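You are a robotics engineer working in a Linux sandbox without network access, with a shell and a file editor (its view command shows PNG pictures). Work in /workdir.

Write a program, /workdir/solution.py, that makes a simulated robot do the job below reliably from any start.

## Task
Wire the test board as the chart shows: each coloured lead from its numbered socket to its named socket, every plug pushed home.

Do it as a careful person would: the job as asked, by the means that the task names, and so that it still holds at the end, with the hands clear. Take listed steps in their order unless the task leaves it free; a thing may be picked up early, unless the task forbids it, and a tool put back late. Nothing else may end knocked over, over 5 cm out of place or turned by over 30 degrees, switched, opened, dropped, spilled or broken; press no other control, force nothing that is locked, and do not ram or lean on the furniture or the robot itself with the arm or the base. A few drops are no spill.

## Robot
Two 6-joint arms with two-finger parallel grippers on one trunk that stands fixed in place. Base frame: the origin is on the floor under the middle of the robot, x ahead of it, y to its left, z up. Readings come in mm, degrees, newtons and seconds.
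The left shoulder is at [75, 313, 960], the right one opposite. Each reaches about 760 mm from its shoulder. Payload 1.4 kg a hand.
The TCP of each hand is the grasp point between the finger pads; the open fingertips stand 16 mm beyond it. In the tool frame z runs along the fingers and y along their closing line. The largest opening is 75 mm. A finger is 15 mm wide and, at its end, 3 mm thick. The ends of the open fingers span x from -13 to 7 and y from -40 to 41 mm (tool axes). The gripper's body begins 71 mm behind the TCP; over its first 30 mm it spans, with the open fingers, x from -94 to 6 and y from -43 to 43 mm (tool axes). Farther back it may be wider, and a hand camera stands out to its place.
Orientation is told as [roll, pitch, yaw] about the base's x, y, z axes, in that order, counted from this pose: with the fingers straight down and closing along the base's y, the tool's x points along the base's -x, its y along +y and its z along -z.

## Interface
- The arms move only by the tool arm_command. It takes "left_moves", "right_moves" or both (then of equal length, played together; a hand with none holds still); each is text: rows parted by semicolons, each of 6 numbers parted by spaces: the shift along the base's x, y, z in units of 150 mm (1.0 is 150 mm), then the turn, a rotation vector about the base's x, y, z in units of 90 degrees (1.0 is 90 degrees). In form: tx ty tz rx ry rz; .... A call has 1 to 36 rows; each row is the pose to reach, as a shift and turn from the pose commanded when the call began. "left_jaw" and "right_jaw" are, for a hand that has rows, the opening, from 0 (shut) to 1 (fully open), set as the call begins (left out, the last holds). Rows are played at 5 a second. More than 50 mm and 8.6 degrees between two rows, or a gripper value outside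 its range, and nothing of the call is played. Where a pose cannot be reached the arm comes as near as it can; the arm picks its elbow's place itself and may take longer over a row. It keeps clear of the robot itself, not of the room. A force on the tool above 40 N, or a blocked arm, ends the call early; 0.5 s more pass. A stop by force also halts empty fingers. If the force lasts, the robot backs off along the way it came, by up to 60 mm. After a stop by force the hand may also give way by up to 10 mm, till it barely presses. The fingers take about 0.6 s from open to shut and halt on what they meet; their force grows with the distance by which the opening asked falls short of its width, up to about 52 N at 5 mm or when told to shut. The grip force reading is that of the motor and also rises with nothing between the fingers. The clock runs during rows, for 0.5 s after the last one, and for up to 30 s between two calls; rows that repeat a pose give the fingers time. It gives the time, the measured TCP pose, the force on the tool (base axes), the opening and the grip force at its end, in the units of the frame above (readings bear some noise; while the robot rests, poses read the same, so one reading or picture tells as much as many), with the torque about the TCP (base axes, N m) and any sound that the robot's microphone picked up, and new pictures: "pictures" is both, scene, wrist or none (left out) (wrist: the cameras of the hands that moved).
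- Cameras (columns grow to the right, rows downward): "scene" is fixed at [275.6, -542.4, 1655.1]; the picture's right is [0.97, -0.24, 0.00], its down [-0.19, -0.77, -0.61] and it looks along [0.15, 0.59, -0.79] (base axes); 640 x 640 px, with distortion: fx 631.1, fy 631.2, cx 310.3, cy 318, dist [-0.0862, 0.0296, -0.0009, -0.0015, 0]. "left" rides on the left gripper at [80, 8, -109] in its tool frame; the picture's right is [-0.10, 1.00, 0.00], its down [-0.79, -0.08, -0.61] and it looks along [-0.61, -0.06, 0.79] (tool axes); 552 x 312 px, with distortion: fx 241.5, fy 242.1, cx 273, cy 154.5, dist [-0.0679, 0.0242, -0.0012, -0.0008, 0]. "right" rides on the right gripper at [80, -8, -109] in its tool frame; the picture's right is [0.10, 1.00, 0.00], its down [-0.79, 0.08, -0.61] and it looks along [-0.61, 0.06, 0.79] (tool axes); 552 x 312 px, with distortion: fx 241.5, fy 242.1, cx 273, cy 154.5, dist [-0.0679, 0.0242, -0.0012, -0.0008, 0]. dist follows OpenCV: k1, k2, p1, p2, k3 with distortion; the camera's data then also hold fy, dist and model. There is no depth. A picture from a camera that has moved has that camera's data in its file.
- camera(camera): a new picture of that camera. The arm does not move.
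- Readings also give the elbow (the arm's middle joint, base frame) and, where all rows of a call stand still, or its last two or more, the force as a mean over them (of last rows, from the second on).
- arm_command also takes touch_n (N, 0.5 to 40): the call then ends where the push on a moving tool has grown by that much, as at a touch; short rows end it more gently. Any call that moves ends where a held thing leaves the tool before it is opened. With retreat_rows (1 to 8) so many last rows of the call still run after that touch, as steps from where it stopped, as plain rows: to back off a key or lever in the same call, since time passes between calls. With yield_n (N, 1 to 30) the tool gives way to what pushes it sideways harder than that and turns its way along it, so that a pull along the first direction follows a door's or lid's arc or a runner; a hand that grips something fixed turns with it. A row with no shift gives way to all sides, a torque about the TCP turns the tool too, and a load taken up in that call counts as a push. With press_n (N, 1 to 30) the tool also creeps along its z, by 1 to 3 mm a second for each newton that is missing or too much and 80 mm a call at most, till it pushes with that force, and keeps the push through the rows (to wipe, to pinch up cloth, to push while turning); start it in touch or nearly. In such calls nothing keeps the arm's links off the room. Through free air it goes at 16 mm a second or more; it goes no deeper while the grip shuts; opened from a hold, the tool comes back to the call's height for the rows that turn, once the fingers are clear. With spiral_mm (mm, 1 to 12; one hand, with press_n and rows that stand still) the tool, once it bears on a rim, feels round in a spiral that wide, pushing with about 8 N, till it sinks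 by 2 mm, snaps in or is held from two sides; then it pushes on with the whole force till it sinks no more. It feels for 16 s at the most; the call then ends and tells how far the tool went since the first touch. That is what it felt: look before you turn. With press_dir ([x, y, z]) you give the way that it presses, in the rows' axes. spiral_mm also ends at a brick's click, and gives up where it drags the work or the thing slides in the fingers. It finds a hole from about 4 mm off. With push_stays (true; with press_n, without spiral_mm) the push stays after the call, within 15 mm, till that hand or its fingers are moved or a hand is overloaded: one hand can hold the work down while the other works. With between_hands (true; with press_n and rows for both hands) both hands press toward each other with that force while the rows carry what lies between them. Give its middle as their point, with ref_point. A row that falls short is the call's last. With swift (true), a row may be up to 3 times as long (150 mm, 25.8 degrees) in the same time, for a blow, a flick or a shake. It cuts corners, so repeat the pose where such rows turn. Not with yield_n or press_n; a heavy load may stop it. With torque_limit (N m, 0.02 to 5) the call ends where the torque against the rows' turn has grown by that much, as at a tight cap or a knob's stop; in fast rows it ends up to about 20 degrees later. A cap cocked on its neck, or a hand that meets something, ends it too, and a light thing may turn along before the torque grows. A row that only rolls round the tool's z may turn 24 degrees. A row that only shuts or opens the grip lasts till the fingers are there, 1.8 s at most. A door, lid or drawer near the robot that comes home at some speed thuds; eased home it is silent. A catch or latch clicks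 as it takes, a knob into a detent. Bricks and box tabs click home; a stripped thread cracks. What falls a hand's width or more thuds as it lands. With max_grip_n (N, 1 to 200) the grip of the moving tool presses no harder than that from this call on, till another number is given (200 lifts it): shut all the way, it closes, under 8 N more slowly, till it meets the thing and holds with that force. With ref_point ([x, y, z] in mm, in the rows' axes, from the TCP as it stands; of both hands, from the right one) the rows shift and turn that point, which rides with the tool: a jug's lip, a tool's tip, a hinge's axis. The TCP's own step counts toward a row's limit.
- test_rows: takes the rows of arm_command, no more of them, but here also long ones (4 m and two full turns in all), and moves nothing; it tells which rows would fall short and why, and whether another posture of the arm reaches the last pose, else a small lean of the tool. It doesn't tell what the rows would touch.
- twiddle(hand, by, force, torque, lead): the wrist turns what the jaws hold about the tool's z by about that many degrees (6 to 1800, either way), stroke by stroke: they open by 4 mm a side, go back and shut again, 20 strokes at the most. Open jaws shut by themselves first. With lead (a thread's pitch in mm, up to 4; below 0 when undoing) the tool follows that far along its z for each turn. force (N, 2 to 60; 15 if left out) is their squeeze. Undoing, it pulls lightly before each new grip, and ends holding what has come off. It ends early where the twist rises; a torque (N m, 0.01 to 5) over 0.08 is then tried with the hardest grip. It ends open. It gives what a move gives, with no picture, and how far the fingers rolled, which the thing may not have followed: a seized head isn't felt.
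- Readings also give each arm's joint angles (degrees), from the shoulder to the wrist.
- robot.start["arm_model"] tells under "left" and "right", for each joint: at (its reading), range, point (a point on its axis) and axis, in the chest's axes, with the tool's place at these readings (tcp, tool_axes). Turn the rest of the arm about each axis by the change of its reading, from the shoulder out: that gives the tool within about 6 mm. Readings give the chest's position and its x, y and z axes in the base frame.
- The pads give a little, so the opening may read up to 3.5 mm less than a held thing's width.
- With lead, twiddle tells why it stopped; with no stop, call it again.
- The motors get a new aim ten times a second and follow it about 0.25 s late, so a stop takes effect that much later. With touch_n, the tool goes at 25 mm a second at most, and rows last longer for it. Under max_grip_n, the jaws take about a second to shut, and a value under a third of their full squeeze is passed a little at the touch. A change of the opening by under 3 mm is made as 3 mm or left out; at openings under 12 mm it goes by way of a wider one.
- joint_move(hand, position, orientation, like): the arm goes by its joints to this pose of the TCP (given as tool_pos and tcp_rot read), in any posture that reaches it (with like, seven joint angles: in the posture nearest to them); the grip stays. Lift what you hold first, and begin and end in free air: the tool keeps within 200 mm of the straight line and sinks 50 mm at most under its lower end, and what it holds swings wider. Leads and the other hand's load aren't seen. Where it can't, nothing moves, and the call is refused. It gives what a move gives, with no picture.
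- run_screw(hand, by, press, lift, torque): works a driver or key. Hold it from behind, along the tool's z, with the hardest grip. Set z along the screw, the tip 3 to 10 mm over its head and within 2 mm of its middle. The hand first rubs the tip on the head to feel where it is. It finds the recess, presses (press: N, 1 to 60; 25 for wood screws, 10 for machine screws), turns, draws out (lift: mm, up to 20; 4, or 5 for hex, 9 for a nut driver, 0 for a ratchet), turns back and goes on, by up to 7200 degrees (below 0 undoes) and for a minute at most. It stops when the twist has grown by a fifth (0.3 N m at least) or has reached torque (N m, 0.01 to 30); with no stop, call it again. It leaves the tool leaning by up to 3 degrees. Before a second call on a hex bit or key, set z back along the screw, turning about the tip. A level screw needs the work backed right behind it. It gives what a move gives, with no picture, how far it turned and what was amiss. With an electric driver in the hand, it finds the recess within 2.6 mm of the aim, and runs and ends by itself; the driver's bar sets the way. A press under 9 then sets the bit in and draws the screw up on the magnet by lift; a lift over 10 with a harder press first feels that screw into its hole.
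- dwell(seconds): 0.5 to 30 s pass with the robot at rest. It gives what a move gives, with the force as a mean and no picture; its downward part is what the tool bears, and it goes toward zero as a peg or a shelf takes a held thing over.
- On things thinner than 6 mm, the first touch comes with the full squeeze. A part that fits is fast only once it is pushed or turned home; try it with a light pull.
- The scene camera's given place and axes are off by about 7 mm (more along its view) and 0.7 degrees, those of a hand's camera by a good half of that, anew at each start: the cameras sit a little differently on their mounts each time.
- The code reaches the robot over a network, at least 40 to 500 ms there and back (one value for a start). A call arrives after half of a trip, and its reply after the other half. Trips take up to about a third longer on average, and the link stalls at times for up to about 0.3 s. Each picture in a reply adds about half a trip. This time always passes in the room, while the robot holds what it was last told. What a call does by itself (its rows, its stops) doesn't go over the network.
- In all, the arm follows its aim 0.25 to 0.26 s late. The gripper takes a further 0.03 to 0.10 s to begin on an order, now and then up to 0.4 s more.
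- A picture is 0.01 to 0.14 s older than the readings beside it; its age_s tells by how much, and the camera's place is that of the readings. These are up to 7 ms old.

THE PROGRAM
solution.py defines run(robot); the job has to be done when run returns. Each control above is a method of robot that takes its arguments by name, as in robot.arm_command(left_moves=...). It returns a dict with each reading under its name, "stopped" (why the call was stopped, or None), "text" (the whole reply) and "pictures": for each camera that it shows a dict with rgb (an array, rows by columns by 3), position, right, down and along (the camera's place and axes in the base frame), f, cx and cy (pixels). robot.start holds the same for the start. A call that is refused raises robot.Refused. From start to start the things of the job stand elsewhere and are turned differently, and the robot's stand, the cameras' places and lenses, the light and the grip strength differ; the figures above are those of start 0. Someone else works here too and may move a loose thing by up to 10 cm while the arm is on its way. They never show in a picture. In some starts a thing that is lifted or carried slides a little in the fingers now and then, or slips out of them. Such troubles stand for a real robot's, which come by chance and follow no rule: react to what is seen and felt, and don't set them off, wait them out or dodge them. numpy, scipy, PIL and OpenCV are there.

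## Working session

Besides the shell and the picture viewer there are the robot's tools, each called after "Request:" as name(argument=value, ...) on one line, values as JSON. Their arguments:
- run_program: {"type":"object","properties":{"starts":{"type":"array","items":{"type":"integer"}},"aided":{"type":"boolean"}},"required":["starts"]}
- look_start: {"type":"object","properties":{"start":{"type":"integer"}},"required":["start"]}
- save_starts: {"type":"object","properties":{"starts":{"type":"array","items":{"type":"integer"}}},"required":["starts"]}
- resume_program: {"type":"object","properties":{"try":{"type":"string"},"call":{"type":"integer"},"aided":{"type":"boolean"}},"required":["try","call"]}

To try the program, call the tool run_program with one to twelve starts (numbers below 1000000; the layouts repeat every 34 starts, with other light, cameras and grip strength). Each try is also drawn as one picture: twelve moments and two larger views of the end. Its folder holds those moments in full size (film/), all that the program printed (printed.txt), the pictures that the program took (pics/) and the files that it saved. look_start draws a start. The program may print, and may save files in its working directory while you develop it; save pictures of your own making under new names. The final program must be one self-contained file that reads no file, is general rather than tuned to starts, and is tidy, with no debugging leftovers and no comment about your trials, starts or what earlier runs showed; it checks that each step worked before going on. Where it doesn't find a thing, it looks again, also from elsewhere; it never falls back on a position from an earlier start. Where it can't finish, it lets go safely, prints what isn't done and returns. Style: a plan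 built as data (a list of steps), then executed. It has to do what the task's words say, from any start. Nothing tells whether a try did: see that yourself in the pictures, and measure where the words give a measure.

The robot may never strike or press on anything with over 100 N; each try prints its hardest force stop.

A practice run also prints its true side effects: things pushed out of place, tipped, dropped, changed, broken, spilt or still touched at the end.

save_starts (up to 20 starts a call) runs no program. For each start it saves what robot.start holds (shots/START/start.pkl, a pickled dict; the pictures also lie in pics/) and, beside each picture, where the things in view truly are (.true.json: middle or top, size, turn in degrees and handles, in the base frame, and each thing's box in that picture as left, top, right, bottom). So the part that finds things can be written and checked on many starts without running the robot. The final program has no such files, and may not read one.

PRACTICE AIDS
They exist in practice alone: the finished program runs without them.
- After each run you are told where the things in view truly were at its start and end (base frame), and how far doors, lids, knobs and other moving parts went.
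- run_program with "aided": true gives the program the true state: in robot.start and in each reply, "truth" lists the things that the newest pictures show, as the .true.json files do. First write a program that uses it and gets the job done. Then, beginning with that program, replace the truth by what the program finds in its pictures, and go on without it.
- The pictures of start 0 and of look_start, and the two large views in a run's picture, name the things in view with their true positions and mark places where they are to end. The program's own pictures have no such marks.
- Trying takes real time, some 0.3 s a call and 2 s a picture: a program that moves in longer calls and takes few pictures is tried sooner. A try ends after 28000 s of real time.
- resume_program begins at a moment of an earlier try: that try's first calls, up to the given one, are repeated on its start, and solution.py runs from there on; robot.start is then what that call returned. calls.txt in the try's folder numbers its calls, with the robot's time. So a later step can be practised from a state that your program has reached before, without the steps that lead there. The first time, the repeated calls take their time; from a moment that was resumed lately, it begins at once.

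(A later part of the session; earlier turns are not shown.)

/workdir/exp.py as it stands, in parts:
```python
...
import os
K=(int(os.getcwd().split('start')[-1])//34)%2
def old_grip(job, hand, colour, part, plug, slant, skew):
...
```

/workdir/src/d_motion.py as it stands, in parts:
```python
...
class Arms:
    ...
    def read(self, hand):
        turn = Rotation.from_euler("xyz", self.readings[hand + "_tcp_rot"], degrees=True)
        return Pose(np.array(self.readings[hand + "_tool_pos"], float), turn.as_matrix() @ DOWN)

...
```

```bash
cd /workdir; cat src/a_base.py src/b_fit.py src/c_see.py
```

```text
"""Wires the test board as its chart shows.

Lengths are in mm, angles in degrees, forces in N, all in the robot's base frame unless told.
"""
import itertools
import time
from collections import defaultdict, namedtuple
from contextlib import suppress

import cv2
import numpy as np
from scipy.optimize import least_squares, linear_sum_assignment
from scipy.spatial.transform import Rotation
from scipy.special import ndtr

HANDS = ("left", "right")
SIDE = {"left": 1, "right": -1}
OTHER = {"left": "right", "right": "left"}
UP = np.array([0.0, 0.0, 1.0])
TABLE_Z = 740.0

Pose = namedtuple("Pose", "p R")


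class Failed(Exception):
    """A step did not do what it should."""


class NoRoom(Failed):
    """A move was not made for want of room."""


# ---------------------------------------------------------------- geometry

def unit(v):
    v = np.asarray(v, float)
    return v / np.maximum(np.linalg.norm(v, axis=-1, keepdims=True), 1e-9)


def dist(a, b=0.0):
    return np.linalg.norm(np.asarray(a, float) - b, axis=-1)


def wrap(angle, period=360.0):
    return (angle + period / 2) % period - period / 2


def heading(v):
    return np.degrees(np.arctan2(v[1], v[0]))


def rx(a):
    c, s = np.cos(np.radians(a)), np.sin(np.radians(a))
    return np.array([[1, 0, 0], [0, c, -s], [0, s, c]])


def ry(a):
    c, s = np.cos(np.radians(a)), np.sin(np.radians(a))
    return np.array([[c, 0, s], [0, 1, 0], [-s, 0, c]])


def rz(a):
    c, s = np.cos(np.radians(a)), np.sin(np.radians(a))
    return np.array([[c, -s, 0], [s, c, 0], [0, 0, 1]])


def rotvec(R):
    return Rotation.from_matrix(R).as_rotvec()


def rotmat(v):
    return Rotation.from_rotvec(v).as_matrix()


def angle_of(R):
    return np.degrees(np.arccos(np.clip((np.trace(R) - 1) / 2, -1, 1)))


def place(pose, points):
    """Points given in the frame of a pose, in the outer frame."""
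    return pose.p + np.asarray(points, float) @ pose.R.T


def compose(a, b):
    return Pose(a.p + a.R @ b.p, a.R @ b.R)


def inverse(a):
    return Pose(-a.R.T @ a.p, a.R.T)


def shifted(pose, by):
    return Pose(pose.p + by, pose.R)


DOWN = np.diag([-1.0, 1.0, -1.0])


def pointing(yaw, tilt):
    """Tool axes with the fingers raised by tilt from straight down toward yaw, camera below."""
    return rz(yaw) @ ry(-tilt) @ DOWN


# ---------------------------------------------------------------- the arms

# The elbow is kept from its last degrees: the readings of a straight arm are far off.
JOINT_RANGE = np.array([[-148, 173], [-88, 118], [27, 175], [-88, 88], [2, 178], [-118, 118]], float)
JOINT_STIFFNESS = np.array([200.0, 400.0, 200.0, 15.0, 15.0, 15.0])  # N m per radian
UPPER_ARM, FOREARM, WRIST_DROP = 264.0, np.array([245.0, 0.0, 60.0]), 74.0
WRIST_TO_TCP = np.array([44.0, 0.0, 166.3])


def shoulder(hand):
    return np.array([60.0, 300.0 * SIDE[hand], 960.0])


def forward(hand, q):
    """The tool's pose, and each joint's axis and place, at joint angles q."""
    s = SIDE[hand]
    swing = rz(-s * q[0])
    p2 = shoulder(hand) + 20 * swing[:, 0]
    p3 = p2 + UPPER_ARM * (swing @ ry(q[1]))[:, 2]
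    p4 = p3 + swing @ ry(q[1] + q[2] - 90) @ FOREARM
    r4 = swing @ ry(q[1] + q[2] + q[3] - 180)
    wrist = p4 - WRIST_DROP * r4[:, 2]
    r5 = r4 @ rx(s * (q[4] - 90))
    R = r5 @ rz(s * q[5]) @ DOWN
    axes = np.array([-s * UP, swing[:, 1], swing[:, 1], swing[:, 1], s * r4[:, 0], s * r5[:, 2]])
    return Pose(wrist + R @ WRIST_TO_TCP, R), axes, np.array([shoulder(hand), p2, p3, p4, wrist, wrist])


def joints(hand, pose):
    """Joint angles for a tool pose, and a number above 0 if it is too far away."""
    s = SIDE[hand]
    d = pose.p - pose.R @ WRIST_TO_TCP - shoulder(hand)
    azimuth = heading(d)
    m = rz(-azimuth) @ pose.R @ DOWN
    pitch = -np.arctan2(m[0, 2], m[2, 2])
    lean, roll = np.degrees([-np.arcsin(np.clip(m[1, 2], -1, 1)), np.arctan2(m[1, 0], m[1, 1])])
    r = np.hypot(d[0], d[1]) - 20 - WRIST_DROP * np.sin(pitch)
    z = d[2] + WRIST_DROP * np.cos(pitch)
    fore = dist(FOREARM)
    cosine = (r * r + z * z - UPPER_ARM ** 2 - fore ** 2) / (2 * UPPER_ARM * fore)
    bend = np.arccos(np.clip(cosine, -1, 1))
    q2 = np.degrees(np.arctan2(r, z) - np.arctan2(fore * np.sin(bend), UPPER_ARM + fore * np.cos(bend)))
    q3 = np.degrees(bend + np.arctan2(FOREARM[2], FOREARM[0]))
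    q = np.array([-s * azimuth, q2, q3, 180 - np.degrees(pitch) - q2 - q3, 90 + s * lean, s * roll])
    return q, max(cosine - 1, 0.0)


# ---------------------------------------------------------------- pictures

class View:
    """One picture with its camera."""

    def __init__(self, picture, pose, white=None, crisp=1.0):
        self.pose, self.white, self.crisp = pose, white, crisp
        self.rgb = np.asarray(picture["rgb"], np.float32)
        self.focal = np.array([picture["f"], picture.get("fy", picture["f"])], float)
        self.centre = np.array([picture["cx"], picture["cy"]], float)
        self.dist = np.asarray(picture.get("dist", np.zeros(5)), float)
        self.covered = np.zeros(self.rgb.shape[:2], np.uint8)

    def pixels(self, points):
        """Where points show; those behind or far beside the camera land outside the picture."""
        c = (np.asarray(points, float) - self.pose.p) @ self.pose.R
        depth = np.maximum(c[..., 2], 1e-3)
        x, y = np.clip(c[..., 0] / depth, -2, 2), np.clip(c[..., 1] / depth, -2, 2)
        k1, k2, p1, p2, k3 = self.dist
        r2 = x * x + y * y
        gain = 1 + r2 * (k1 + r2 * (k2 + r2 * k3))
        u = x * gain + 2 * p1 * x * y + p2 * (r2 + 2 * x * x)
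        v = y * gain + p1 * (r2 + 2 * y * y) + 2 * p2 * x * y
        return np.stack([u, v], -1) * self.focal + self.centre

    def rays(self, pixels):
        pixels = np.asarray(pixels, float)
        K = np.array([[self.focal[0], 0, self.centre[0]], [0, self.focal[1], self.centre[1]], [0, 0, 1]])
        flat = cv2.undistortPoints(pixels.reshape(-1, 1, 2), K, self.dist)[:, 0]
        return unit(np.c_[flat, np.ones(len(flat))] @ self.pose.R.T).reshape(pixels.shape[:-1] + (3,))

    def inside(self, pixels, margin=0.0):
        size = np.array(self.rgb.shape[1::-1])
        return ((pixels >= margin) & (pixels <= size - 1 - margin)).all(-1)

    def cover(self, corners):
        """Leaves out the part of the picture that a solid with these corners covers."""
        cv2.fillConvexPoly(self.covered, cv2.convexHull(self.pixels(corners).round().astype(np.int32)), 1)

    def cover_box(self, frame, low, high):
        corners = place(frame, np.stack(np.meshgrid(*np.linspace(low, high, 7).T), -1).reshape(-1, 3))
        near = self.inside(self.pixels(corners), -100)
        if near.any():
            self.cover(corners[near])

    def shows(self, pixels):
        return self.inside(pixels, 1) & (self.sample(pixels, self.covered) == 0)

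    def sample(self, pixels, image=None):
        image = self.rgb if image is None else image
        flat = np.asarray(pixels, np.float32).reshape(-1, 2)
        grid = np.zeros((len(flat) // 1024 + 1, 1024, 2), np.float32)
        grid.reshape(-1, 2)[:len(flat)] = flat
        values = cv2.remap(image, grid, None, cv2.INTER_LINEAR, borderMode=cv2.BORDER_REPLICATE)
        return values.reshape((-1,) + image.shape[2:])[:len(flat)].reshape(pixels.shape[:-1] + image.shape[2:])


# ---------------------------------------------------------------- fitting models to edges

Edges = namedtuple("Edges", "points along weight bright")


def box_hides(eye, points, low, high):
    """Whether a box lies between the eye and the points (all in the box's frame)."""
    way = eye - points
    way = np.where(np.abs(way) < 1e-6, 1e-6, way)
    a, b = (np.asarray(low) - points) / way, (np.asarray(high) - points) / way
    enter, leave = np.minimum(a, b).max(-1), np.maximum(a, b).min(-1)
    return (leave > np.maximum(enter, 0)) & (enter < 1)


def trace_edges(view, points, along, reach, bright=None):
    """Seeks the picture's edge across each model edge.

    Gives the offset in pixels, its strength, the strength right on the model's edge, and how
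    the offset follows a move of the point. With bright (a step toward the brighter side), only
    edges of that sense count.
    """
    at = view.pixels(points)
    tangent = unit(view.pixels(points + 0.3 * along) - at)
    normal = tangent[..., ::-1] * [1, -1]
    slope = np.stack([((view.pixels(points + 0.3 * axis) - at) * normal).sum(-1) / 0.3 for axis in np.eye(3)], -1)
    pace = max(0.5, reach / 8)
    count = int(np.ceil(reach / pace)) + 1
    offsets = np.arange(-count, count + 1) * pace
    line = at[..., None, :] + normal[..., None, :] * offsets[:, None]
    colour = sum(view.sample(line + k * tangent[..., None, :]) for k in (-1.2, 0.0, 1.2)) / 3
    change = colour[..., 2:, :] - colour[..., :-2, :]
    strength = np.sqrt((change ** 2).sum(-1))
    if bright is not None:
        sense = np.sign((slope * bright).sum(-1))[..., None]
        strength = strength * (change.sum(-1) * sense >= 0)
    offsets = offsets[1:-1]
    best = (np.sqrt(strength) * (1 - 0.4 * (offsets / offsets[-1]) ** 2)).argmax(-1).clip(1, len(offsets) - 2)
    before, peak, after = (np.take_along_axis(strength, best[..., None] + k, -1)[..., 0] for k in (-1, 0, 1))
    offset = offsets[best] + pace * np.clip(0.5 * (before - after) / np.minimum(before - 2 * peak + after, -1e-3), -1, 1)
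    seen = view.inside(at, 2)
    return offset, peak * seen, strength[..., count - 1] * seen, slope


def fit_poses(views, p, R, model, prior, spread, reaches):
    """Refines many poses of a model at once.

    model(eye) gives the edges that show from eye, in the model's frame. The poses are drawn
    toward prior, whose spread is a 6 by 6 matrix (mm and radians). Gives places, axes and
    each pose's support in the pictures.
    """
    precision = np.linalg.inv(spread)
    for reach in reaches:
        away = np.c_[p - prior.p, rotvec(R @ np.swapaxes(prior.R, -1, -2))]
        normal, pull = np.tile(precision, (len(p), 1, 1)), -away @ precision
        support = -0.5 * np.einsum("hi,ij,hj->h", away, precision, away)
        for view in views:
            edges = model(np.einsum("hji,hj->hi", R, view.pose.p - p))
            turned = [None if v is None else v @ np.swapaxes(R, 1, 2) for v in (edges.points, edges.along, edges.bright)]
            points = turned[0] + p[:, None]
            offset, strength, on_edge, slope = trace_edges(view, points, turned[1], reach, turned[2])
            weight = edges.weight * (view.sample(view.pixels(points), view.covered) == 0)
            support += (weight * (np.log1p(on_edge / (6 * view.crisp)) - 0.6)).sum(1)
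            scale = max(0.4, reach / 3)
            weight = weight * strength ** 2 / (strength ** 2 + 64) / (scale ** 2 + offset ** 2)
            jacobian = np.concatenate([slope, np.cross(turned[0], slope)], -1)
            normal += np.einsum("hn,hni,hnj->hij", weight, jacobian, jacobian)
            pull += np.einsum("hn,hni->hi", weight * offset, jacobian)
        step = np.linalg.solve(normal, pull[..., None])[..., 0]
        p, R = p + step[:, :3], rotmat(step[:, 3:]) @ R
    return p, R, support


def spread_of(mm, degrees, axes=np.eye(3)):
    """The spread of a pose, from standard deviations along and about the given axes."""
    frame = np.kron(np.eye(2), axes)
    return frame @ np.diag(np.r_[np.ones(3) * mm, np.radians(np.ones(3) * degrees)] ** 2) @ frame.T


# ---------------------------------------------------------------- the hand in its own camera
# Points on the open finger at +y, in the tool's frame.

FINGER_OUTSIDE = np.array([(4.5, 40.9, 14.5), (4.5, 45.3, -9.5), (4.5, 62.0, -50.0)])
FINGER_INSIDE = np.array([(-8.5, 37.5, 11.5), (-15.5, 37.5, 0.5), (-26.5, 37.5, -14.5), (-40.5, 37.5, -36.5)])
FINGER_END = np.array([4.5, 39.2, 15.8])
OPEN = 75.0


def hand_mask(view, tool, width):
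    """The pixels that the camera's own gripper covers."""
    tip = np.r_[FINGER_OUTSIDE[:2], FINGER_INSIDE[:2], [FINGER_END, (4.5, 37.5, 15.8)]]
    root = np.r_[FINGER_OUTSIDE[1:], FINGER_INSIDE[1:], [(4.5, 63, -70), (-58, 37.5, -55)]]
    parts = [(part - [0, (OPEN - width) / 2, 0]) * [1, s, 1] for part in (tip, root) for s in (1, -1)]
    parts.append(np.array(list(itertools.product((4.5,), (-20 - width * 0.6, 20 + width * 0.6), (-60, -125)))))
    mask = np.zeros(view.rgb.shape[:2], np.uint8)
    for part in parts:
        cv2.fillConvexPoly(mask, cv2.convexHull(view.pixels(place(tool, part)).round().astype(np.int32)), 1)
    return cv2.dilate(mask, np.ones((3, 3), np.uint8))


def fit_mount(pictures, mount):
    """The camera's true pose on its tool, from the outline of the open fingers."""
    rows = []
    for s in (1, -1):
        for line, out in ((FINGER_OUTSIDE * [1, s, 1], s), (FINGER_INSIDE * [1, s, 1], -s)):
            rows += [np.r_[a + t * (b - a), unit(b - a), 0, out, 0]
                     for a, b in zip(line, line[1:]) for t in np.linspace(0.15, 0.85, 6)]
        rows += [np.r_[FINGER_END * [1, s, 1], 0, 1, 0, UP]] * 4
    points, along, bright = np.split(np.array(rows), 3, axis=1)
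    starts = mount.p + np.array(list(itertools.product((-5.0, 0.0, 5.0), repeat=3)))
    p, R, support = fit_poses([View(picture, mount) for picture in pictures], starts, np.tile(np.eye(3), (27, 1, 1)),
                              lambda eye: Edges(points - mount.p, along, np.ones((len(eye), len(points))), bright),
                              Pose(mount.p, np.eye(3)), spread_of(4, 0.2), (8, 6, 4, 3, 2, 1.5, 1.5))
    best = support.argmax()
    return compose(inverse(Pose(p[best] - R[best] @ mount.p, R[best])), mount)


# ---------------------------------------------------------------- the board
# Its frame: origin on the wood under the middle of the numbered row, x toward the named row, y along the rows.

SOCKETS = 8
PITCH, NAMED_X, SOCKET_Z, BOARD_Z = 42.0, 95.0, 22.0, TABLE_Z + 15
BAR = np.array([[-14.0, -167.0, 0.0], [14.0, 167.0, SOCKET_Z]])
BLOCK = np.array([[-12.0, -13.0, 0.0], [12.0, 13.0, SOCKET_Z]])
WOOD = np.array([[-54.0, -179.0], [163.0, 179.0]])
NUMBER_LABEL = np.array([[-41.0, -15.0], [-19.0, 15.0]])
NAME_LABEL = np.array([[57.0, -20.0], [73.0, 20.0]])
HOLE = np.array([[-4.35, -6.0], [4.35, 6.0]])

Socket = namedtuple("Socket", "named index")


def mouth(socket):
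    """The middle of a socket's opening, in the board's frame."""
    return np.array([NAMED_X * socket.named, ((SOCKETS - 1) / 2 - socket.index) * PITCH, SOCKET_Z])


def board_edges():
    rows = []

    def outline(corners, z, inside_bright, sides, count):
        (x0, y0), (x1, y1) = corners[0][:2], corners[1][:2]
        for t in (np.arange(count) + 0.7) / (count + 0.4):
            x, y = x0 + t * (x1 - x0), y0 + t * (y1 - y0)
            for side, point, inward in (("f", (x0, y), (1, 0)), ("b", (x1, y), (-1, 0)),
                                        ("r", (x, y0), (0, 1)), ("l", (x, y1), (0, -1))):
                if side in sides:
                    rows.append([*point, z, inward[1], inward[0], 0, *np.multiply(inward, inside_bright), 0])
< truncated lines 355-522 >
...ne] + np.array([[0, CHART_PITCH / 2, 0], [0, -CHART_PITCH / 2, 0]])


def chart_model(eye):
    rows = []
    for squares, (_, half) in zip(CHART_SQUARES, CHART_ROWS):
        for middle, side, t in itertools.product(squares, (1, -1), (-8, 8)):
            rows += [np.r_[middle + [0, side * 14.5, t], UP], np.r_[middle + [0, t, side * half], 0, 1, 0]]
    points, along = np.split(np.array(rows), 2, axis=1)
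    return Edges(points, along, np.ones((len(eye), len(points))), None)


def read_chart(view, board):
    """The chart's pose, and the colour of each of its squares against its paper (nan where it doesn't show)."""
    feet = place(board, np.stack(np.mgrid[170:380:8, -260:261:8, -15:-14], -1).reshape(-1, 3))
    found = []
    for yaw in range(-35, 36, 5):
        R = board.R @ rz(yaw) @ ry(CHART_LEAN)
        pixels = view.pixels(feet[:, None, None] + CHART_SQUARES @ R.T)
        beside = view.pixels(feet[:, None, None, None] + CHART_PAPER @ R.T)
        squares, paper = view.sample(pixels), view.sample(beside)
        contrast = dist(paper, squares[..., None, :]).min(-1) - dist(paper[..., 0, :], paper[..., 1, :])
        score = (contrast.clip(-30, 60) * view.shows(pixels) * view.shows(beside).all(-1)).sum((1, 2))
        found += [(score[k], feet[k], R) for k in np.argsort(-score)[:2]]
    _, p, R = max(found, key=lambda item: item[0])
    starts = p + CHART_PITCH * np.arange(-2, 3)[:, None] * R[:, 1]
    p, R, support = fit_poses([view], starts, np.tile(R, (5, 1, 1)), chart_model, Pose(p, R),
                              spread_of([15, 100, 8], 4, R), (6, 5, 4, 3, 2, 2))
    chart = Pose(p[support.argmax()], R[support.argmax()])
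    pixels, beside = view.pixels(place(chart, CHART_SQUARES)), view.pixels(place(chart, CHART_PAPER))
    shown = view.shows(pixels) & view.shows(beside).all(-1) & (support.max() > 60)
    return chart, np.where(shown[..., None], view.sample(pixels) / view.sample(beside).mean(2), np.nan)


def leads_of(squares):
    """The leads that the chart's two rows of coloured squares ask for; None if a square is in doubt."""
    if np.isnan(squares).any():
        return None
    costs = [np.array([unlike(row, colour) for colour in COLOURS.values()]) for row in squares]
    orders = [linear_sum_assignment(cost)[1] for cost in costs]
    if any((cost.argmin(1) != order).any() for cost, order in zip(costs, orders)):
        return None
    return [Lead(colour, Socket(False, int(low)), Socket(True, int(high))) for colour, low, high in zip(COLOURS, *orders)]


# ---------------------------------------------------------------- finding plugs

Plug = namedtuple("Plug", "pose support")

PLUG_MIDDLE = np.array([0.0, 0.0, -12.0])
PLUG_REACHES = (5, 4, 3, 2, 2, 1.5, 1.5)


def spot_plugs(view, plane, half, colour, turns, count, shaded=False):
    """Where a plane shows something like a plug: a coloured body with a black boot.

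    The search covers half mm each way along the plane's x and y, with the plug turned by any of
    turns from x. Gives the bodies' middles and the ways that they point.
    """
    cell = 1.5
    flat = np.stack(np.mgrid[-half[0] - 30:half[0] + 30:cell, -half[1] - 30:half[1] + 30:cell, 0:1], -1)[:, :, 0]
    pixels = view.pixels(place(plane, flat))
    shades, shown = view.sample(pixels) / view.white, view.shows(pixels)
    like = np.float32(np.exp(-unlike(shades, COLOURS[colour], 0.9 if shaded else 0.45) ** 2 / 2) * shown)
    dark = np.float32(np.clip((0.55 - shades.max(-1)) / 0.3, 0, 1) * shown)
    around = np.stack(np.mgrid[-30:30.1:cell, -30:30.1:cell], -1)
    scores = []
    for turn in turns:
        x, y = np.moveaxis(around @ rz(turn)[:2, :2], -1, 0)
        y = np.abs(y)

        def mean(image, inside):
            return cv2.filter2D(image, -1, np.float32(inside) / inside.sum())

        body = mean(like, (np.abs(x) < 10) & (y < 6)) - 0.6 * mean(like, (np.abs(x) < 14) & (y > 12) & (y < 17))
        boot = mean(dark, (np.abs(x + 16.5) < 3.5) & (y < 3)) - 0.7 * mean(dark, (np.abs(x + 19) < 5) & (y > 8) & (y < 12))
        if shaded and colour == "white":
            body = 1 - mean(dark, (x > -10) & (x < 20) & (y < 12)) - mean(np.float32(~shown), (np.abs(x + 17) < 8) & (y < 8))
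        scores.append(np.maximum(body, 0) * (np.maximum(boot, 0) + 0.1))
    scores = np.array(scores)
    best, which = scores.max(0), scores.argmax(0)
    rows, columns = np.nonzero((best == cv2.dilate(best, np.ones((11, 11)))) & (best > 0.015))
    return [(place(plane, flat[i, j]), plane.R @ rz(turns[which[i, j]])[:, 0])
            for i, j in sorted(zip(rows, columns), key=lambda at: -best[at])[:count]]


def plug_at(middle, tip, wide):
    """The pose of a plug from its body's middle, the way its tip points and about that of its wide side."""
    narrow = unit(np.cross(tip, wide))
    R = np.c_[np.cross(narrow, tip), narrow, tip]
    return Pose(middle - R @ PLUG_MIDDLE, R)


def fit_plug(views, starts, spread, reaches=PLUG_REACHES):
    """The best fit of a plug from several starting poses, each with this spread."""
    p, R = np.array([pose.p for pose in starts]), np.array([pose.R for pose in starts])
    p, R, support = fit_poses(views, p, R, plug_model, Pose(p, R), spread, reaches)
    best = support.argmax()
    return Plug(Pose(p[best], R[best]), support[best])


def plug_shades(view, plug):
    """The colours of a plug's body, on the face that the camera sees best, of its boot and of its tip; nan if hidden."""
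    eye = (view.pose.p - plug.p) @ plug.R
    out = np.eye(3)[np.abs(eye[:2]).argmax()]
    across, face = np.cross(out, UP), out * np.sign(eye)
    shades = []
    for offset, half, heights in ((face * BODY[1], 3, (-7, -12, -17)), (face * 3, 1, (-27, -28.5, -30)),
                                  (face * TIP[1], 1.5, (3.5, 5, 6.5))):
        points = np.array([offset + t * across + z * UP for t in (-half, 0, half) for z in heights])
        pixels = view.pixels(place(plug, points))
        shown = view.shows(pixels) & ~(box_hides(eye, points, BODY[0] - 1, BODY[1] + 1) & (half < 3))
        shades.append(np.median(view.sample(pixels)[shown], 0) / view.white if shown.sum() > 4 else np.full(3, np.nan))
    return shades


def looks_like(view, plug, colour, ground):
    """Whether what shows of a plug at this pose has the right colours, allowing for glare, and not that of the ground."""
    body, boot, end = plug_shades(view, plug)
    costs = {name: min(np.hypot(unlike(body, np.add(shade, glare)), 3 * glare) for glare in (0, 0.1, 0.2, 0.3))
             for name, shade in COLOURS.items()}
    return (costs[colour] < min(1.2, unlike(body, ground)) and min(costs, key=costs.get) == colour
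            and not boot.min() > 0.5 * body.min() + 0.15 and not unlike(end, COLOURS["white"]) > 1.5)


def might_be(view, plug, colour):
    """Whether what shows of a plug at this pose has about the right hue and a dark boot, in any light."""
    body, boot, _ = plug_shades(view, plug)
    seen, wanted = (np.divide(shade, np.mean(shade) + 0.01) - 1 for shade in (body, COLOURS[colour]))
    seen, wanted = seen - seen.mean(), wanted - wanted.mean()
    hue = dist(seen) < 0.3 if colour == "white" else unit(seen) @ unit(wanted) > 0.8 and dist(seen) > 0.18 * dist(wanted)
    return hue and not boot.min() > 0.6 * body.max() + 0.1


def lying_plugs(view, colour, middle, half, z, rough=False):
    """The plugs of one colour that lie about a place on ground of height z, the clearest first."""
    plugs = []
    for spot, tip in spot_plugs(view, Pose(np.r_[middle[:2], z + 9], np.eye(3)), half, colour, range(0, 360, 15), 5):
        starts = [plug_at(spot - 2 * UP + step * tip, rz(turn) @ tip, np.cross(UP, tip))
                  for step in (-4, 0, 4) for turn in (-10, 10)]
        plug = fit_plug([view], starts, spread_of([6, 6, 6], 15) if rough else spread_of([5, 5, 1.5], [5, 5, 12]))
        around = view.pixels(spot + np.array([rz(turn) @ [32, 0, -9] for turn in range(0, 360, 20)]))
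        if (plug.support > 38 and looks_like(view, plug.pose, colour, np.median(view.sample(around), 0) / view.white)
                and all(dist(plug.pose.p, other.pose.p) > 10 for other in plugs)):
            plugs.append(plug)
    return sorted(plugs, key=lambda plug: -plug.support)


def crossing(eyes, points, guess):
    """Where the lines from eyes through points come nearest to each other; the guess settles what they leave open."""
    across = [np.eye(3) - np.outer(way, way) for way in unit(np.subtract(points, eyes))]
    return np.linalg.solve(sum(across) + 0.002 * np.eye(3), sum(a @ eye for a, eye in zip(across, eyes)) + 0.002 * guess)


def sight_axes(view, point):
    """Axes for a plane that faces the camera at a point: x downward, z along the line of sight."""
    way = unit(point - view.pose.p)
    level = unit(np.cross(way, -UP))
    return np.c_[np.cross(level, way), level, way]


def hanging_plug(view, colour, middle, half):
    """The plug that hangs near a place, within half mm (up or down, sideways); None if there is none.

    It mostly points down, but on a kinked cable any way. Its distance and roll are rough.
    """
    def fitted(boot, ways, scales):
        sight = unit(boot - view.pose.p)
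        starts = [plug_at(view.pose.p + scale * (boot - view.pose.p) + 16.5 * way, way, rotmat(roll * way) @ np.cross(way, sight))
                  for scale in scales for way in ways for roll in (0.3, 1.3, 2.3)]
        return fit_plug([view], starts, spread_of([4, 4, 20], 9, sight_axes(view, boot)), (6, 5, 4, 3, 2, 2, 1.5, 1.5))

    facing, plugs = unit((middle - view.pose.p) * [1, 1, 0]), []
    plane = Pose(middle, np.c_[-UP, np.cross(facing, -UP), facing])
    for turns, usual in ((range(-75, 76, 15), (0, 17, -17)), (range(-180, 180, 15), range(-120, 121, 24))):
        for spot, tip in spot_plugs(view, plane, half, colour, turns, 4, True):
            ways = [tip, unit(tip + facing), unit(tip - facing)] + [plane.R @ rz(turn)[:, 0] for turn in usual]
            plug = fitted(spot - 16.5 * tip, ways, (0.9, 1.1))
            plugs += [plug, fitted(place(plug.pose, [0, 0, -28.5]), [plug.pose.R[:, 2]], (0.8, 0.9, 1.0, 1.1, 1.25))]
        plugs = [plug for plug in plugs if plug.support > 36 and might_be(view, plug.pose, colour)]
        if any(plug.support > 60 and plug.pose.R[2, 2] < -0.7 for plug in plugs):
            break
    return max(plugs, key=lambda plug: plug.support, default=None)


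def roll_misfit(view, middle, rolls):
    """How badly the run of shades across a plug's body and tip suits each of these turns about its axis."""
    tip, sight = rolls[0, :, 2], middle - view.pose.p
    across = unit(np.cross(tip, sight))
    x = np.arange(-13.0, 13.1, 0.3)
    slope = abs(unit(sight) @ tip)
    total = 0.0
    for half, radius, heights, worth in ((BODY[1], 0.9, (9 - 12 * slope) * np.linspace(-1, 1, 15), 1.0),
                                         (TIP[1], 0.3, np.linspace(15.5, 19, 5), 0.6)):
        reach = x[np.abs(x) < dist(half) + 2.5]
        profile = view.sample(view.pixels(middle + heights[:, None, None] * tip + reach[:, None] * across)).mean(0)
        corners = (half - radius) * [(1, 1, 0), (1, -1, 0), (-1, -1, 0), (-1, 1, 0)] @ np.swapaxes(rolls, 1, 2)
        depth = corners @ unit(sight)
        seen = corners @ across / (1 + depth / dist(sight))
        inner = np.take_along_axis(seen, depth.argmin(1)[:, None], 1)[:, 0] * (1 + radius / dist(half))
        edges = np.stack([seen.min(1) - radius, inner, seen.max(1) + radius], -1)
        shift, scale, blur = np.array(list(itertools.product(np.arange(-1.2, 1.3, 0.15), (0.985, 1.0, 1.015), (0.4, 0.6, 0.85)))).T[..., None, None]
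        steps = ndtr((reach - (edges[:, None, :, None] * scale + shift)) / blur)
        basis = -np.diff(steps, axis=-2, prepend=1, append=0)
        alike = np.outer([0, 1, -1, 0], [0, 1, -1, 0]) * 0.3 + 1e-3 * np.eye(4)
        pull = basis @ profile
        error = (profile ** 2).sum() - (pull * np.linalg.solve(basis @ np.swapaxes(basis, -1, -2) + alike, pull)).sum((-1, -2))
        total = total + worth * np.log(error.min(1) / len(reach) + 4)
    return total


def plug_from(views, plugs):
    """The pose of a plug that was found in pictures from different sides; its roll may be a quarter turn off."""
    eyes, middles = np.array([view.pose.p for view in views]), np.array([place(plug, PLUG_MIDDLE) for plug in plugs])
    middle = crossing(eyes, middles, middles[-1])
    sights = unit(middles - eyes)
    normals = unit(np.cross(sights, [plug.R[:, 2] for plug in plugs]))
    tip = unit(np.linalg.solve(normals.T @ normals + 0.005 * np.eye(3), plugs[-1].R[:, 2]))
    rolls = np.array([plug_at(middle, tip, plugs[-1].R[:, 0]).R @ rz(angle) for angle in range(0, 180, 3)])
    seen = [point + sight * ((middle - point) @ sight) for point, sight in zip(middles, sights)]
    misfit = sum(roll_misfit(*pair, rolls) for pair in zip(views, seen))
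    return plug_at(seen[-1], tip, rolls[misfit.argmin(), :, 0])


def plug_near(view, guess, colour, doubt, depth=None, turn=3.0):
    """The plug within about doubt of a guess, or None. It lies at the guess's height, unless a doubt in depth is given."""
    axes = sight_axes(view, guess.p) if depth else np.eye(3)
    steps = np.linspace(-doubt, doubt, 2 * int(np.ceil(doubt / 3.5)) + 1)
    p = guess.p + np.array(list(itertools.product(steps, steps, (0,)))) @ axes.T
    R = np.tile(guess.R, (len(p), 1, 1))
    p, R, support = fit_poses([view], p, R, plug_model, Pose(p, R), spread_of([3, 3, depth or 1], turn, axes), PLUG_REACHES)
    for k in np.argsort(-support)[:8]:
        if support[k] > 20 and might_be(view, Pose(p[k], R[k]), colour):
            return Plug(Pose(p[k], R[k]), support[k])
    return None


def lying_near(view, guess, colour, doubt):
    """The plug that lies near a guess, or None: flat and within doubt of it, unless it fits much better farther off or tilted."""
    flat, loose = plug_near(view, guess, colour, doubt), plug_near(view, guess, colour, doubt + 8, 5.0, 7.0)
    return flat if flat and (not loose or flat.support > loose.support - 4) else loose


def held_plug(view, tool, held, across=0.4, along=2.0, slant=1.5):
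    """Where the plug sits in the fingers, from about where it sat; the numbers tell how unsure that is."""
    guess = compose(tool, held)
    closing = tool.R[:, 1]
    axes = np.c_[closing, np.cross(guess.R[:, 2], closing), guess.R[:, 2]]
    steps, turns = (np.linspace(-1.3, 1.3, 2 * int(doubt / size) + 3) * doubt for doubt, size in ((along, 2), (slant, 5)))
    p, R = (np.array(part) for part in zip(*((guess.p + step * axes[:, 2], rotmat(np.radians(turn) * closing) @ guess.R)
                                             for step in steps for turn in turns)))
    p, R, support = fit_poses([view], p, R, plug_model, guess, spread_of([0.7, across, along], [slant, 1.5, 1.5], axes), PLUG_REACHES)
    best = support.argmax()
    return Plug(compose(inverse(tool), Pose(p[best], R[best])), support[best])
```

```bash
cd /workdir; python3 - <<'E'
s=open('exp.py').read()
s=s.replace("K=(int(os.getcwd().split('start')[-1])//34)%2","K=(int(os.getcwd().split('start')[-1])//34)%2 if 'start' in os.getcwd() else 0")
open('exp.py','w').write(s)
E
./build.sh exp.py; cat build.sh; cat src/d_motion.py src/e_survey.py
```

```text
#!/bin/bash
# build.sh [experiment.py]: dev build; build.sh final: final build
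cd /workdir
if [ "$1" = final ]; then cat src/[a-z]_*.py > solution.py; else cat src/[a-z]_*.py src/dev.py $1 > solution.py; fi
python3 -c "import solution"


# ---------------------------------------------------------------- motion

# Balls (x, y, z, radius) that cover the gripper in the tool's frame; a finger's y counts from its pad.
FINGER_BALLS = np.array([(-2, 1.5, 9, 7.5), (-6, 3, -4, 11), (-11, 6, -20, 16), (-14, 10, -44, 22), (-42, 8, -46, 17),
                         (-72, 8, -58, 18)], float)
PALM_BALLS = np.array([(x, y, -82, 30) for x in (-18, -70) for y in (-22, 22)] +
                      [(-44, 0, -120, 35), (-44, 0, -166, 42), (92, 0, -120, 22), (55, 0, -112, 12), (20, 0, -110, 15)], float)
WORLD = Pose(np.zeros(3), np.eye(3))
FURNITURE = {"table": (WORLD, (-500, -2000, 0), (2000, 2000, TABLE_Z)), "stand": (WORLD, (-500, -480, 840), (150, 480, 900))}
CLEAR = 25.0


def between(hand, start, goal, part, by_joints):
    if by_joints:
        first, last = joints(hand, start)[0], joints(hand, goal)[0]
        return forward(hand, first + (last - first) * part)[0]
    return Pose(start.p + (goal.p - start.p) * part, rotmat(rotvec(goal.R @ start.R.T) * part) @ start.R)


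def gap(first, second):
    return (dist(first[:, None, :3], second[:, :3]) - first[:, 3:] - second[:, 3]).min(initial=np.inf)


def box_gap(box, balls):
    frame, low, high = box
    local = (balls[:, :3] - frame.p) @ frame.R
    return (dist(local, np.clip(local, low, high)) - balls[:, 3]).min()


def gripper_balls(pose, width):
    finger = FINGER_BALLS + [0, width / 2, 0, 0]
    balls = np.r_[finger, finger * [1, -1, 1, 1], PALM_BALLS]
    return np.c_[place(pose, balls[:, :3]), balls[:, 3]]


class Arm:
    """What is known of one arm: its joint offsets, its flex under its weight, its camera's mount, its load."""

    def __init__(self, hand):
        self.hand = hand
        self.offset, self.flex = np.zeros(6), np.zeros(6)
        self.mount = self.seen_mount = None
        self.white, self.crisp = None, 1.0  # how its camera shows white paper, and edges
        self.hanging = np.zeros(3)  # from the fingers to the free end of a lead

    def balls(self, pose, width):
        """Balls that cover the arm, and others for the lead that hangs from it."""
        _, axes, (_, upper, elbow, fore, wrist, _) = forward(self.hand, joints(self.hand, pose)[0])
        motor = SIDE[self.hand] * axes[4]
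        parts = np.linspace(0, 1, 6)[:, None]
        links = np.r_[upper + parts[1:] * (elbow - upper), elbow + parts * (fore - elbow),
                      [(fore + wrist) / 2 + 35 * motor, wrist + 68 * motor]]
        lead = pose.p + np.arange(dist(self.hanging), 70, -30)[:, None] * unit(self.hanging)
        return (np.r_[gripper_balls(pose, width), np.c_[links, [48] * 5 + [53] * 5 + [50, 50, 44]]],
                np.c_[lead, np.full(len(lead), 15)])

    def slip(self, q):
        """How far the joints truly are beyond their readings."""
        tool, axes, places = forward(self.hand, q)
        lever = (axes * np.cross(place(tool, [0, 0, -120]) - places, -UP)).sum(1)
        return self.offset + self.flex * lever / 300

    def true(self, read):
        q = joints(self.hand, read)[0]
        return forward(self.hand, q + self.slip(q))[0]

    def command(self, pose):
        q = joints(self.hand, pose)[0]
        return forward(self.hand, q - self.slip(q - self.offset))[0]

    def room(self, *poses):
        """The least room left to a joint's limit at these poses; below 0 if one is out of reach."""
        least = np.inf
        for pose in poses:
            q, excess = joints(self.hand, pose)
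            q = q - self.offset
            least = min(least, (q - JOINT_RANGE[:, 0]).min(), (JOINT_RANGE[:, 1] - q).min(), -50 * excess or np.inf)
        return least


class Arms:
    """Drives both arms. Poses given and returned are true ones, as far as the arms' errors are known."""

    def __init__(self, robot):
        self.robot = robot
        self.readings = dict(robot.start)
        self.arm = {hand: Arm(hand) for hand in HANDS}
        self.sent = {hand: self.read(hand) for hand in HANDS}
        self.adrift = set()  # hands whose aim is in doubt since a stop
        self.boxes = dict(FURNITURE)
        self.cables = None  # a box in which a hand that goes sideways may catch on cables
        self.slack = lambda poses: np.inf  # of whatever ties the hands
        self.popped = False  # whether a plug may have come out
        self.chance = np.random.default_rng(0)

    def note(self, reply):
        self.readings.update(reply)
        self.popped |= "pop" in reply["text"]
        return reply

    def read(self, hand):
        turn = Rotation.from_euler("xyz", self.readings[hand + "_tcp_rot"], degrees=True)
        return Pose(np.array(self.readings[hand + "_tool_pos"], float), turn.as_matrix() @ DOWN)

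    def pose(self, hand):
        return self.arm[hand].true(self.read(hand))

    def aim(self, hand):
        return self.arm[hand].true(self.sent[hand])

    def width(self, hand):
        return self.readings[hand + "_gripper_width"]

    def force(self, hand):
        return np.array(self.readings[hand + "_contact_force"])

    def look(self, hand):
        picture, arm = self.note(self.robot.camera(camera=hand))["pictures"][hand], self.arm[hand]
        if arm.mount is None:
            camera = Pose(np.array(picture["position"], float),
                          np.array([picture["right"], picture["down"], picture["along"]], float).T)
            arm.mount = arm.seen_mount = fit_mount([picture], compose(inverse(self.read(hand)), camera))
        view = View(picture, compose(self.pose(hand), arm.mount), arm.white, arm.crisp)
        view.covered = hand_mask(view, self.pose(hand), self.width(hand))
        return view

    def play(self, paths, opening=None, **options):
        """Runs rows of poses, one list for each moving hand; tells whether all were played."""
        paths = {hand: [self.arm[hand].command(pose) for pose in path] for hand, path in paths.items()}
        for first in range(0, len(next(iter(paths.values()))), 24):
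            request = {}
            for hand, path in paths.items():
                start = self.sent[hand]
                rows = [np.r_[(pose.p - start.p) / 150, rotvec(pose.R @ start.R.T) / (np.pi / 2)]
                        for pose in path[first:first + 24]]
                request[hand + "_moves"] = "; ".join(" ".join(f"{v:.5f}" for v in row) for row in rows)
                if opening and hand in opening and first == 0:
                    request[hand + "_jaw"] = min(opening[hand] / OPEN, 1.0)
            try:
                reply = self.note(self.robot.arm_command(**request, **options))
            except self.robot.Refused as reason:
                raise Failed(f"a move was refused: {reason}")
            short = reply["stopped"] or "out of reach" in reply["text"]
            for hand, path in paths.items():
                self.sent[hand] = self.read(hand) if short else path[first:first + 24][-1]
            if short:
                self.adrift.update(paths)
                return False
        return True

    def move(self, goals, by_joints=False, step=40.0, rest=0, **options):
        """Takes hands to their goals along a straight line, or evenly in their joints."""
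        count = 1
        while True:
            paths = {hand: [between(hand, self.aim(hand), goal, k / count, by_joints) for k in range(count + 1)]
                     for hand, goal in goals.items()}
            excess = max(max(dist(b.p, a.p) / step, angle_of(b.R @ a.R.T) / min(7.5, step / 5))
                         for path in paths.values() for a, b in zip(path, path[1:]))
            if excess <= 1:
                return self.play({hand: path[1:] + path[-1:] * rest for hand, path in paths.items()}, **options)
            count = max(count + 1, int(count * excess))

    def margin(self, poses, nearer=None):
        """The room that is left, in mm, if hands stood at these poses: to joint limits, things and each other.

        nearer tells by how much they may come nearer than usual to a named box, a hanging "lead" or the other "hand".
        """
        nearer = nearer or {}
        least = min(4 * self.arm[hand].room(pose) for hand, pose in poses.items())
        if least < 0:
            return least - 100
        both = self.both(poses)
        balls = {hand: self.arm[hand].balls(both[hand], self.width(hand)) for hand in HANDS}
        moved = np.concatenate([part for hand in poses for part in balls[hand]])
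        return min(least, self.slack(both), gap(balls["left"][0], balls["right"][0]) + nearer.get("hand", 0),
                   *(gap(balls[hand][0], balls[OTHER[hand]][1]) + nearer.get("lead", 0) for hand in HANDS),
                   *(box_gap(box, moved) + nearer.get(name, 0) for name, box in self.boxes.items()))

    def both(self, poses):
        return {hand: poses[hand] if hand in poses else self.aim(hand) for hand in HANDS}

    def cable_gap(self, poses):
        if not self.cables:
            return np.inf
        return min(box_gap(self.cables, gripper_balls(pose, self.width(hand))) for hand, pose in poses.items())

    def over_cables(self, poses, margin):
        """These poses, raised until the grippers are clear of the cables, or as far as there is room and slack."""
        room, slack = min(margin(poses), 10) - 1, min(self.slack(self.both(poses)), 45) - 1
        while self.cable_gap(poses) < 0:
            raised = {hand: shifted(pose, 15 * UP) for hand, pose in poses.items()}
            if margin(raised) < room or self.slack(self.both(raised)) < slack:
                break
            poses = raised
        return poses

    def route(self, start, goals, margin):
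        """The legs of a way that keeps a margin, each as poses and whether to go by the joints; none if there is no way."""
        def way(first, last):
            """Whether the straight way (False) or that by joints (True) is free; None if neither is."""
            length = max(dist(first[h].p, last[h].p) + 3 * angle_of(first[h].R @ last[h].R.T) for h in goals)
            parts = sorted(np.linspace(0, 1, int(length / 25) + 3), key=lambda part: abs(part - 0.5))
            for by_joints in (False, True):
                if all(margin({h: between(h, first[h], last[h], part, by_joints) for h in goals}) > need for part in parts):
                    return by_joints
            return None

        def detours():
            yield []
            for rise in (60, 120, 200):
                yield [{hand: shifted(poses[hand], rise * UP) for hand in goals} for poses in (start, goals)]
            for size in np.linspace(0.2, 2.0, 600):
                yield [{hand: Pose(middle.p + size * self.chance.normal([0, 30 * SIDE[hand], 20], 60),
                                   rotmat(self.chance.normal(0, 0.2 * size, 3)) @ middle.R)
                        for hand in goals for middle in [between(hand, start[hand], goals[hand], part, True)]}
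                       for part in np.sort(self.chance.random(self.chance.integers(1, 3)))]

        need = min(CLEAR, margin(start) - 4, margin(goals) - 4)
        for stops in detours():
            legs = list(zip([start] + stops, stops + [goals]))
            if all(margin(stop) > need for stop in stops) and all(way(*leg) is not None for leg in legs):
                return [(leg[1], way(*leg)) for leg in legs]
        return []

    def travel(self, goals, step=40.0, rest=2, **nearer):
        """Takes hands to their goals round all obstacles; among the cables they go straight up and down, if they can."""
        def margin(poses):
            return self.margin(poses, nearer)

        def wary(poses):
            return min(margin(poses), self.cable_gap(poses) + CLEAR + depth)

        if margin(goals) < 0:
            raise NoRoom("a pose is out of reach")
        start = {hand: self.aim(hand) for hand in goals}
        first, last = self.over_cables(start, margin), self.over_cables(goals, margin)
        depth = -min(self.cable_gap(first), self.cable_gap(last), 0)
        legs = self.route(first, last, wary)
        if legs:
            legs = [(first, False)] * (first is not start) + legs + [(goals, False)] * (last is not goals)
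        legs = legs or self.route(start, goals, margin)
        if not legs:
            raise NoRoom("no free way was found")
        if not all(self.move(poses, by_joints, step, rest * (poses is goals)) for poses, by_joints in legs):
            raise Failed("an arm was stopped on its way")
        self.realign(goals)

    def realign(self, goals):
        """A stop under load leaves the robot's own aim off the one that is kept here; in free air that shows."""
        for hand in self.adrift & set(goals):
            self.adrift.remove(hand)
            self.wait(0.5)
            self.sent[hand] = self.read(hand)
            self.move({hand: goals[hand]}, rest=1)

    def best(self, options, enough=CLEAR, at_least=0.0, **nearer):
        """Of options in order of liking, each a list of hand poses, the first with enough room, else the roomiest."""
        most, choice = at_least, None
        for option in options:
            least = np.inf
            for poses in option:
                least = min(least, self.margin(poses, nearer))
                if least <= most:
                    break
            if least > most:
                most, choice = least, option
            if most >= enough:
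                break
        if choice is None:
            raise NoRoom("no pose with room enough was found")
        return choice

    def wait(self, seconds):
        self.note(self.robot.dwell(seconds=seconds))

    def grip(self, hand, width, force=200, rows=4):
        return self.play({hand: [self.aim(hand)] * rows}, opening={hand: width}, max_grip_n=force)

    def settle(self, hand, goal, within=0.6, tries=4):
        """Works against the joints' friction and sag until the tool reads at its goal, or bears on something."""
        for _ in range(tries):
            here, aim = self.pose(hand), self.aim(hand)
            if dist(goal.p, here.p) < within and angle_of(goal.R @ here.R.T) < 2 * within or dist(self.force(hand)) > 20:
                break
            turn = rotmat(0.7 * rotvec(goal.R @ here.R.T))
            self.move({hand: Pose(aim.p + 0.9 * (goal.p - here.p), turn @ aim.R)}, rest=2)


# ---------------------------------------------------------------- finding the board and the arms' errors

Sighting = namedtuple("Sighting", "hand read board")  # a tool reading, and the board in that camera's frame

GOOD_BOARD = 250.0
HOME = {hand: Pose(np.array([280.0, 430.0 * SIDE[hand], 1000.0]), pointing(0, 0)) for hand in HANDS}
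FLEX = np.array([0.0, 0.2, 0.6, 1.0, 1.0, 0.5])


def calibrate(arms, sightings):
    """Sets the arms' errors so that all sightings agree on one level board, and gives that board."""
    doubt = np.r_[0.5, 0.5, 0.6, 4, 4, 4, 0.6, 0.8, 0.8, 0.8, 0.3, 0.3, 0.3]
    mounts = {hand: arms.arm[hand].seen_mount for hand in HANDS if arms.arm[hand].seen_mount}
    middle = [NAMED_X / 2, 0, SOCKET_Z / 2]

    def apply(x):
        for (hand, mount), y in zip(mounts.items(), x[3:].reshape(len(mounts), -1) * doubt):
            arm = arms.arm[hand]
            arm.offset, arm.flex = y[:6], FLEX * (1 + y[6])
            arm.mount = Pose(mount.p + y[7:10], rotmat(np.radians(y[10:])) @ mount.R)
        return Pose(np.array([x[0], x[1], BOARD_Z]), rz(x[2]))

    def misfit(x):
        board, rows = apply(x), [x[3:], [x[2] / 5]]
        for hand, read, seen in sightings:
            seen = compose(compose(arms.arm[hand].true(read), arms.arm[hand].mount), seen)
            rows += [place(seen, middle) - place(board, middle), np.degrees(rotvec(seen.R @ board.R.T)) * 4]
        return np.concatenate(rows)

    start = np.r_[450.0, 50.0, 0.0, np.zeros(len(mounts) * len(doubt))]
    return apply(least_squares(misfit, least_squares(misfit, start).x, loss="soft_l1", f_scale=2.0).x)


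def aimed_at(target, R, distance, lead=0.3):
    """The tool pose whose camera has the target just clear of its fingertips."""
    return Pose(target - R @ (np.array([80.0, 0.0, -109.0]) + distance * unit([-lead, 0, 1])), R)


def survey(arms):
    """Shows the board to each hand's camera from several postures; gives the board."""
    sightings, board = [], None
    arms.travel(HOME)
    for hand in HANDS:
        s, whites, crisp = SIDE[hand], [], []
        places = [(330, 100 * s), (300, 20 * s), (380, 180 * s)]
        if board is not None:
            places.insert(0, (np.clip(board.p[0] - 110, 270, 380), s * np.clip(s * board.p[1] + 30, -40, 200)))
        for x, y in places:
            arms.travel(*arms.best([{hand: Pose(np.array([x, y, 1010.0]), pointing(-10 * s, tilt))}] for tilt in range(5, 45, 4)))
            view = arms.look(hand)
            seen, support = seek_board(view)
            if support > GOOD_BOARD:
                break
        else:
            raise Failed("the board was not found")
        for posture in (None, (0, 35, 240), (-45, 42, 260), (25, 15, 250), (-60, 10, 280), (0, 40, 200)):
            if posture:
                yaw, tilt, distance = posture
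                arms.travel(*arms.best([{hand: aimed_at(place(board, [50, s * y, 10]), pointing(s * yaw * k, tilt + more), distance)}]
                                       for k in (1, 0.5, 0, -1) for more in (0, 10, 20) for y in (0, 40, 80, 120)))
                view = arms.look(hand)
                seen, support = fit_board(view, board, 6.0)
            if support > GOOD_BOARD:
                sightings.append(Sighting(hand, arms.read(hand), compose(inverse(view.pose), seen)))
                board = calibrate(arms, sightings)
                whites += list(label_white(view, seen))
                crisp.append(crispness(view, seen))
        arms.arm[hand].white, arms.arm[hand].crisp = np.median(whites, 0), np.median(crisp)
        arms.travel({hand: HOME[hand]})
    return board


def study_chart(arms, board):
    """Looks at the chart until all its squares have been read; gives its pose and the leads that it asks for."""
    chart = Pose(place(board, [260, 0, -15]), board.R @ ry(CHART_LEAN))
    first = "left" if board.p[1] > 0 else "right"
    for hand in (first, OTHER[first]):
        for yaw, distance, lead in ((0, 520, 0.38), (0, 560, 0.34), (-15, 520, 0.38), (15, 520, 0.42), (0, 460, 0.36)):
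            target, facing = place(chart, [0, 0, 160]), heading(chart.R[:, 0]) + yaw
            arms.travel(*arms.best([{hand: aimed_at(target, pointing(facing - SIDE[hand] * turn, tilt), distance - less, lead)}]
                                   for less in (0, 50, 100) for turn in (0, 10, 20, 30) for tilt in (48, 40, 56)))
            seen, squares = read_chart(arms.look(hand), board)
            if np.isfinite(squares[..., 0]).sum() > SOCKETS:
                chart = seen
            leads = leads_of(squares)
            if leads:
                arms.travel({hand: HOME[hand]})
                return chart, leads
        arms.travel({hand: HOME[hand]})
    raise Failed("the chart could not be read")


def look_down(arms, hand, target, distance):
    """A picture of a place on the table, from as steeply above as the arm can."""
    toward = heading(target - shoulder(hand))
    arms.travel(*arms.best([{hand: aimed_at(target, pointing(toward + turn, tilt), distance)}]
                           for tilt in range(-10, 60, 5) for turn in (0, 30, -30, 90, -90)))
    return arms.look(hand)
```

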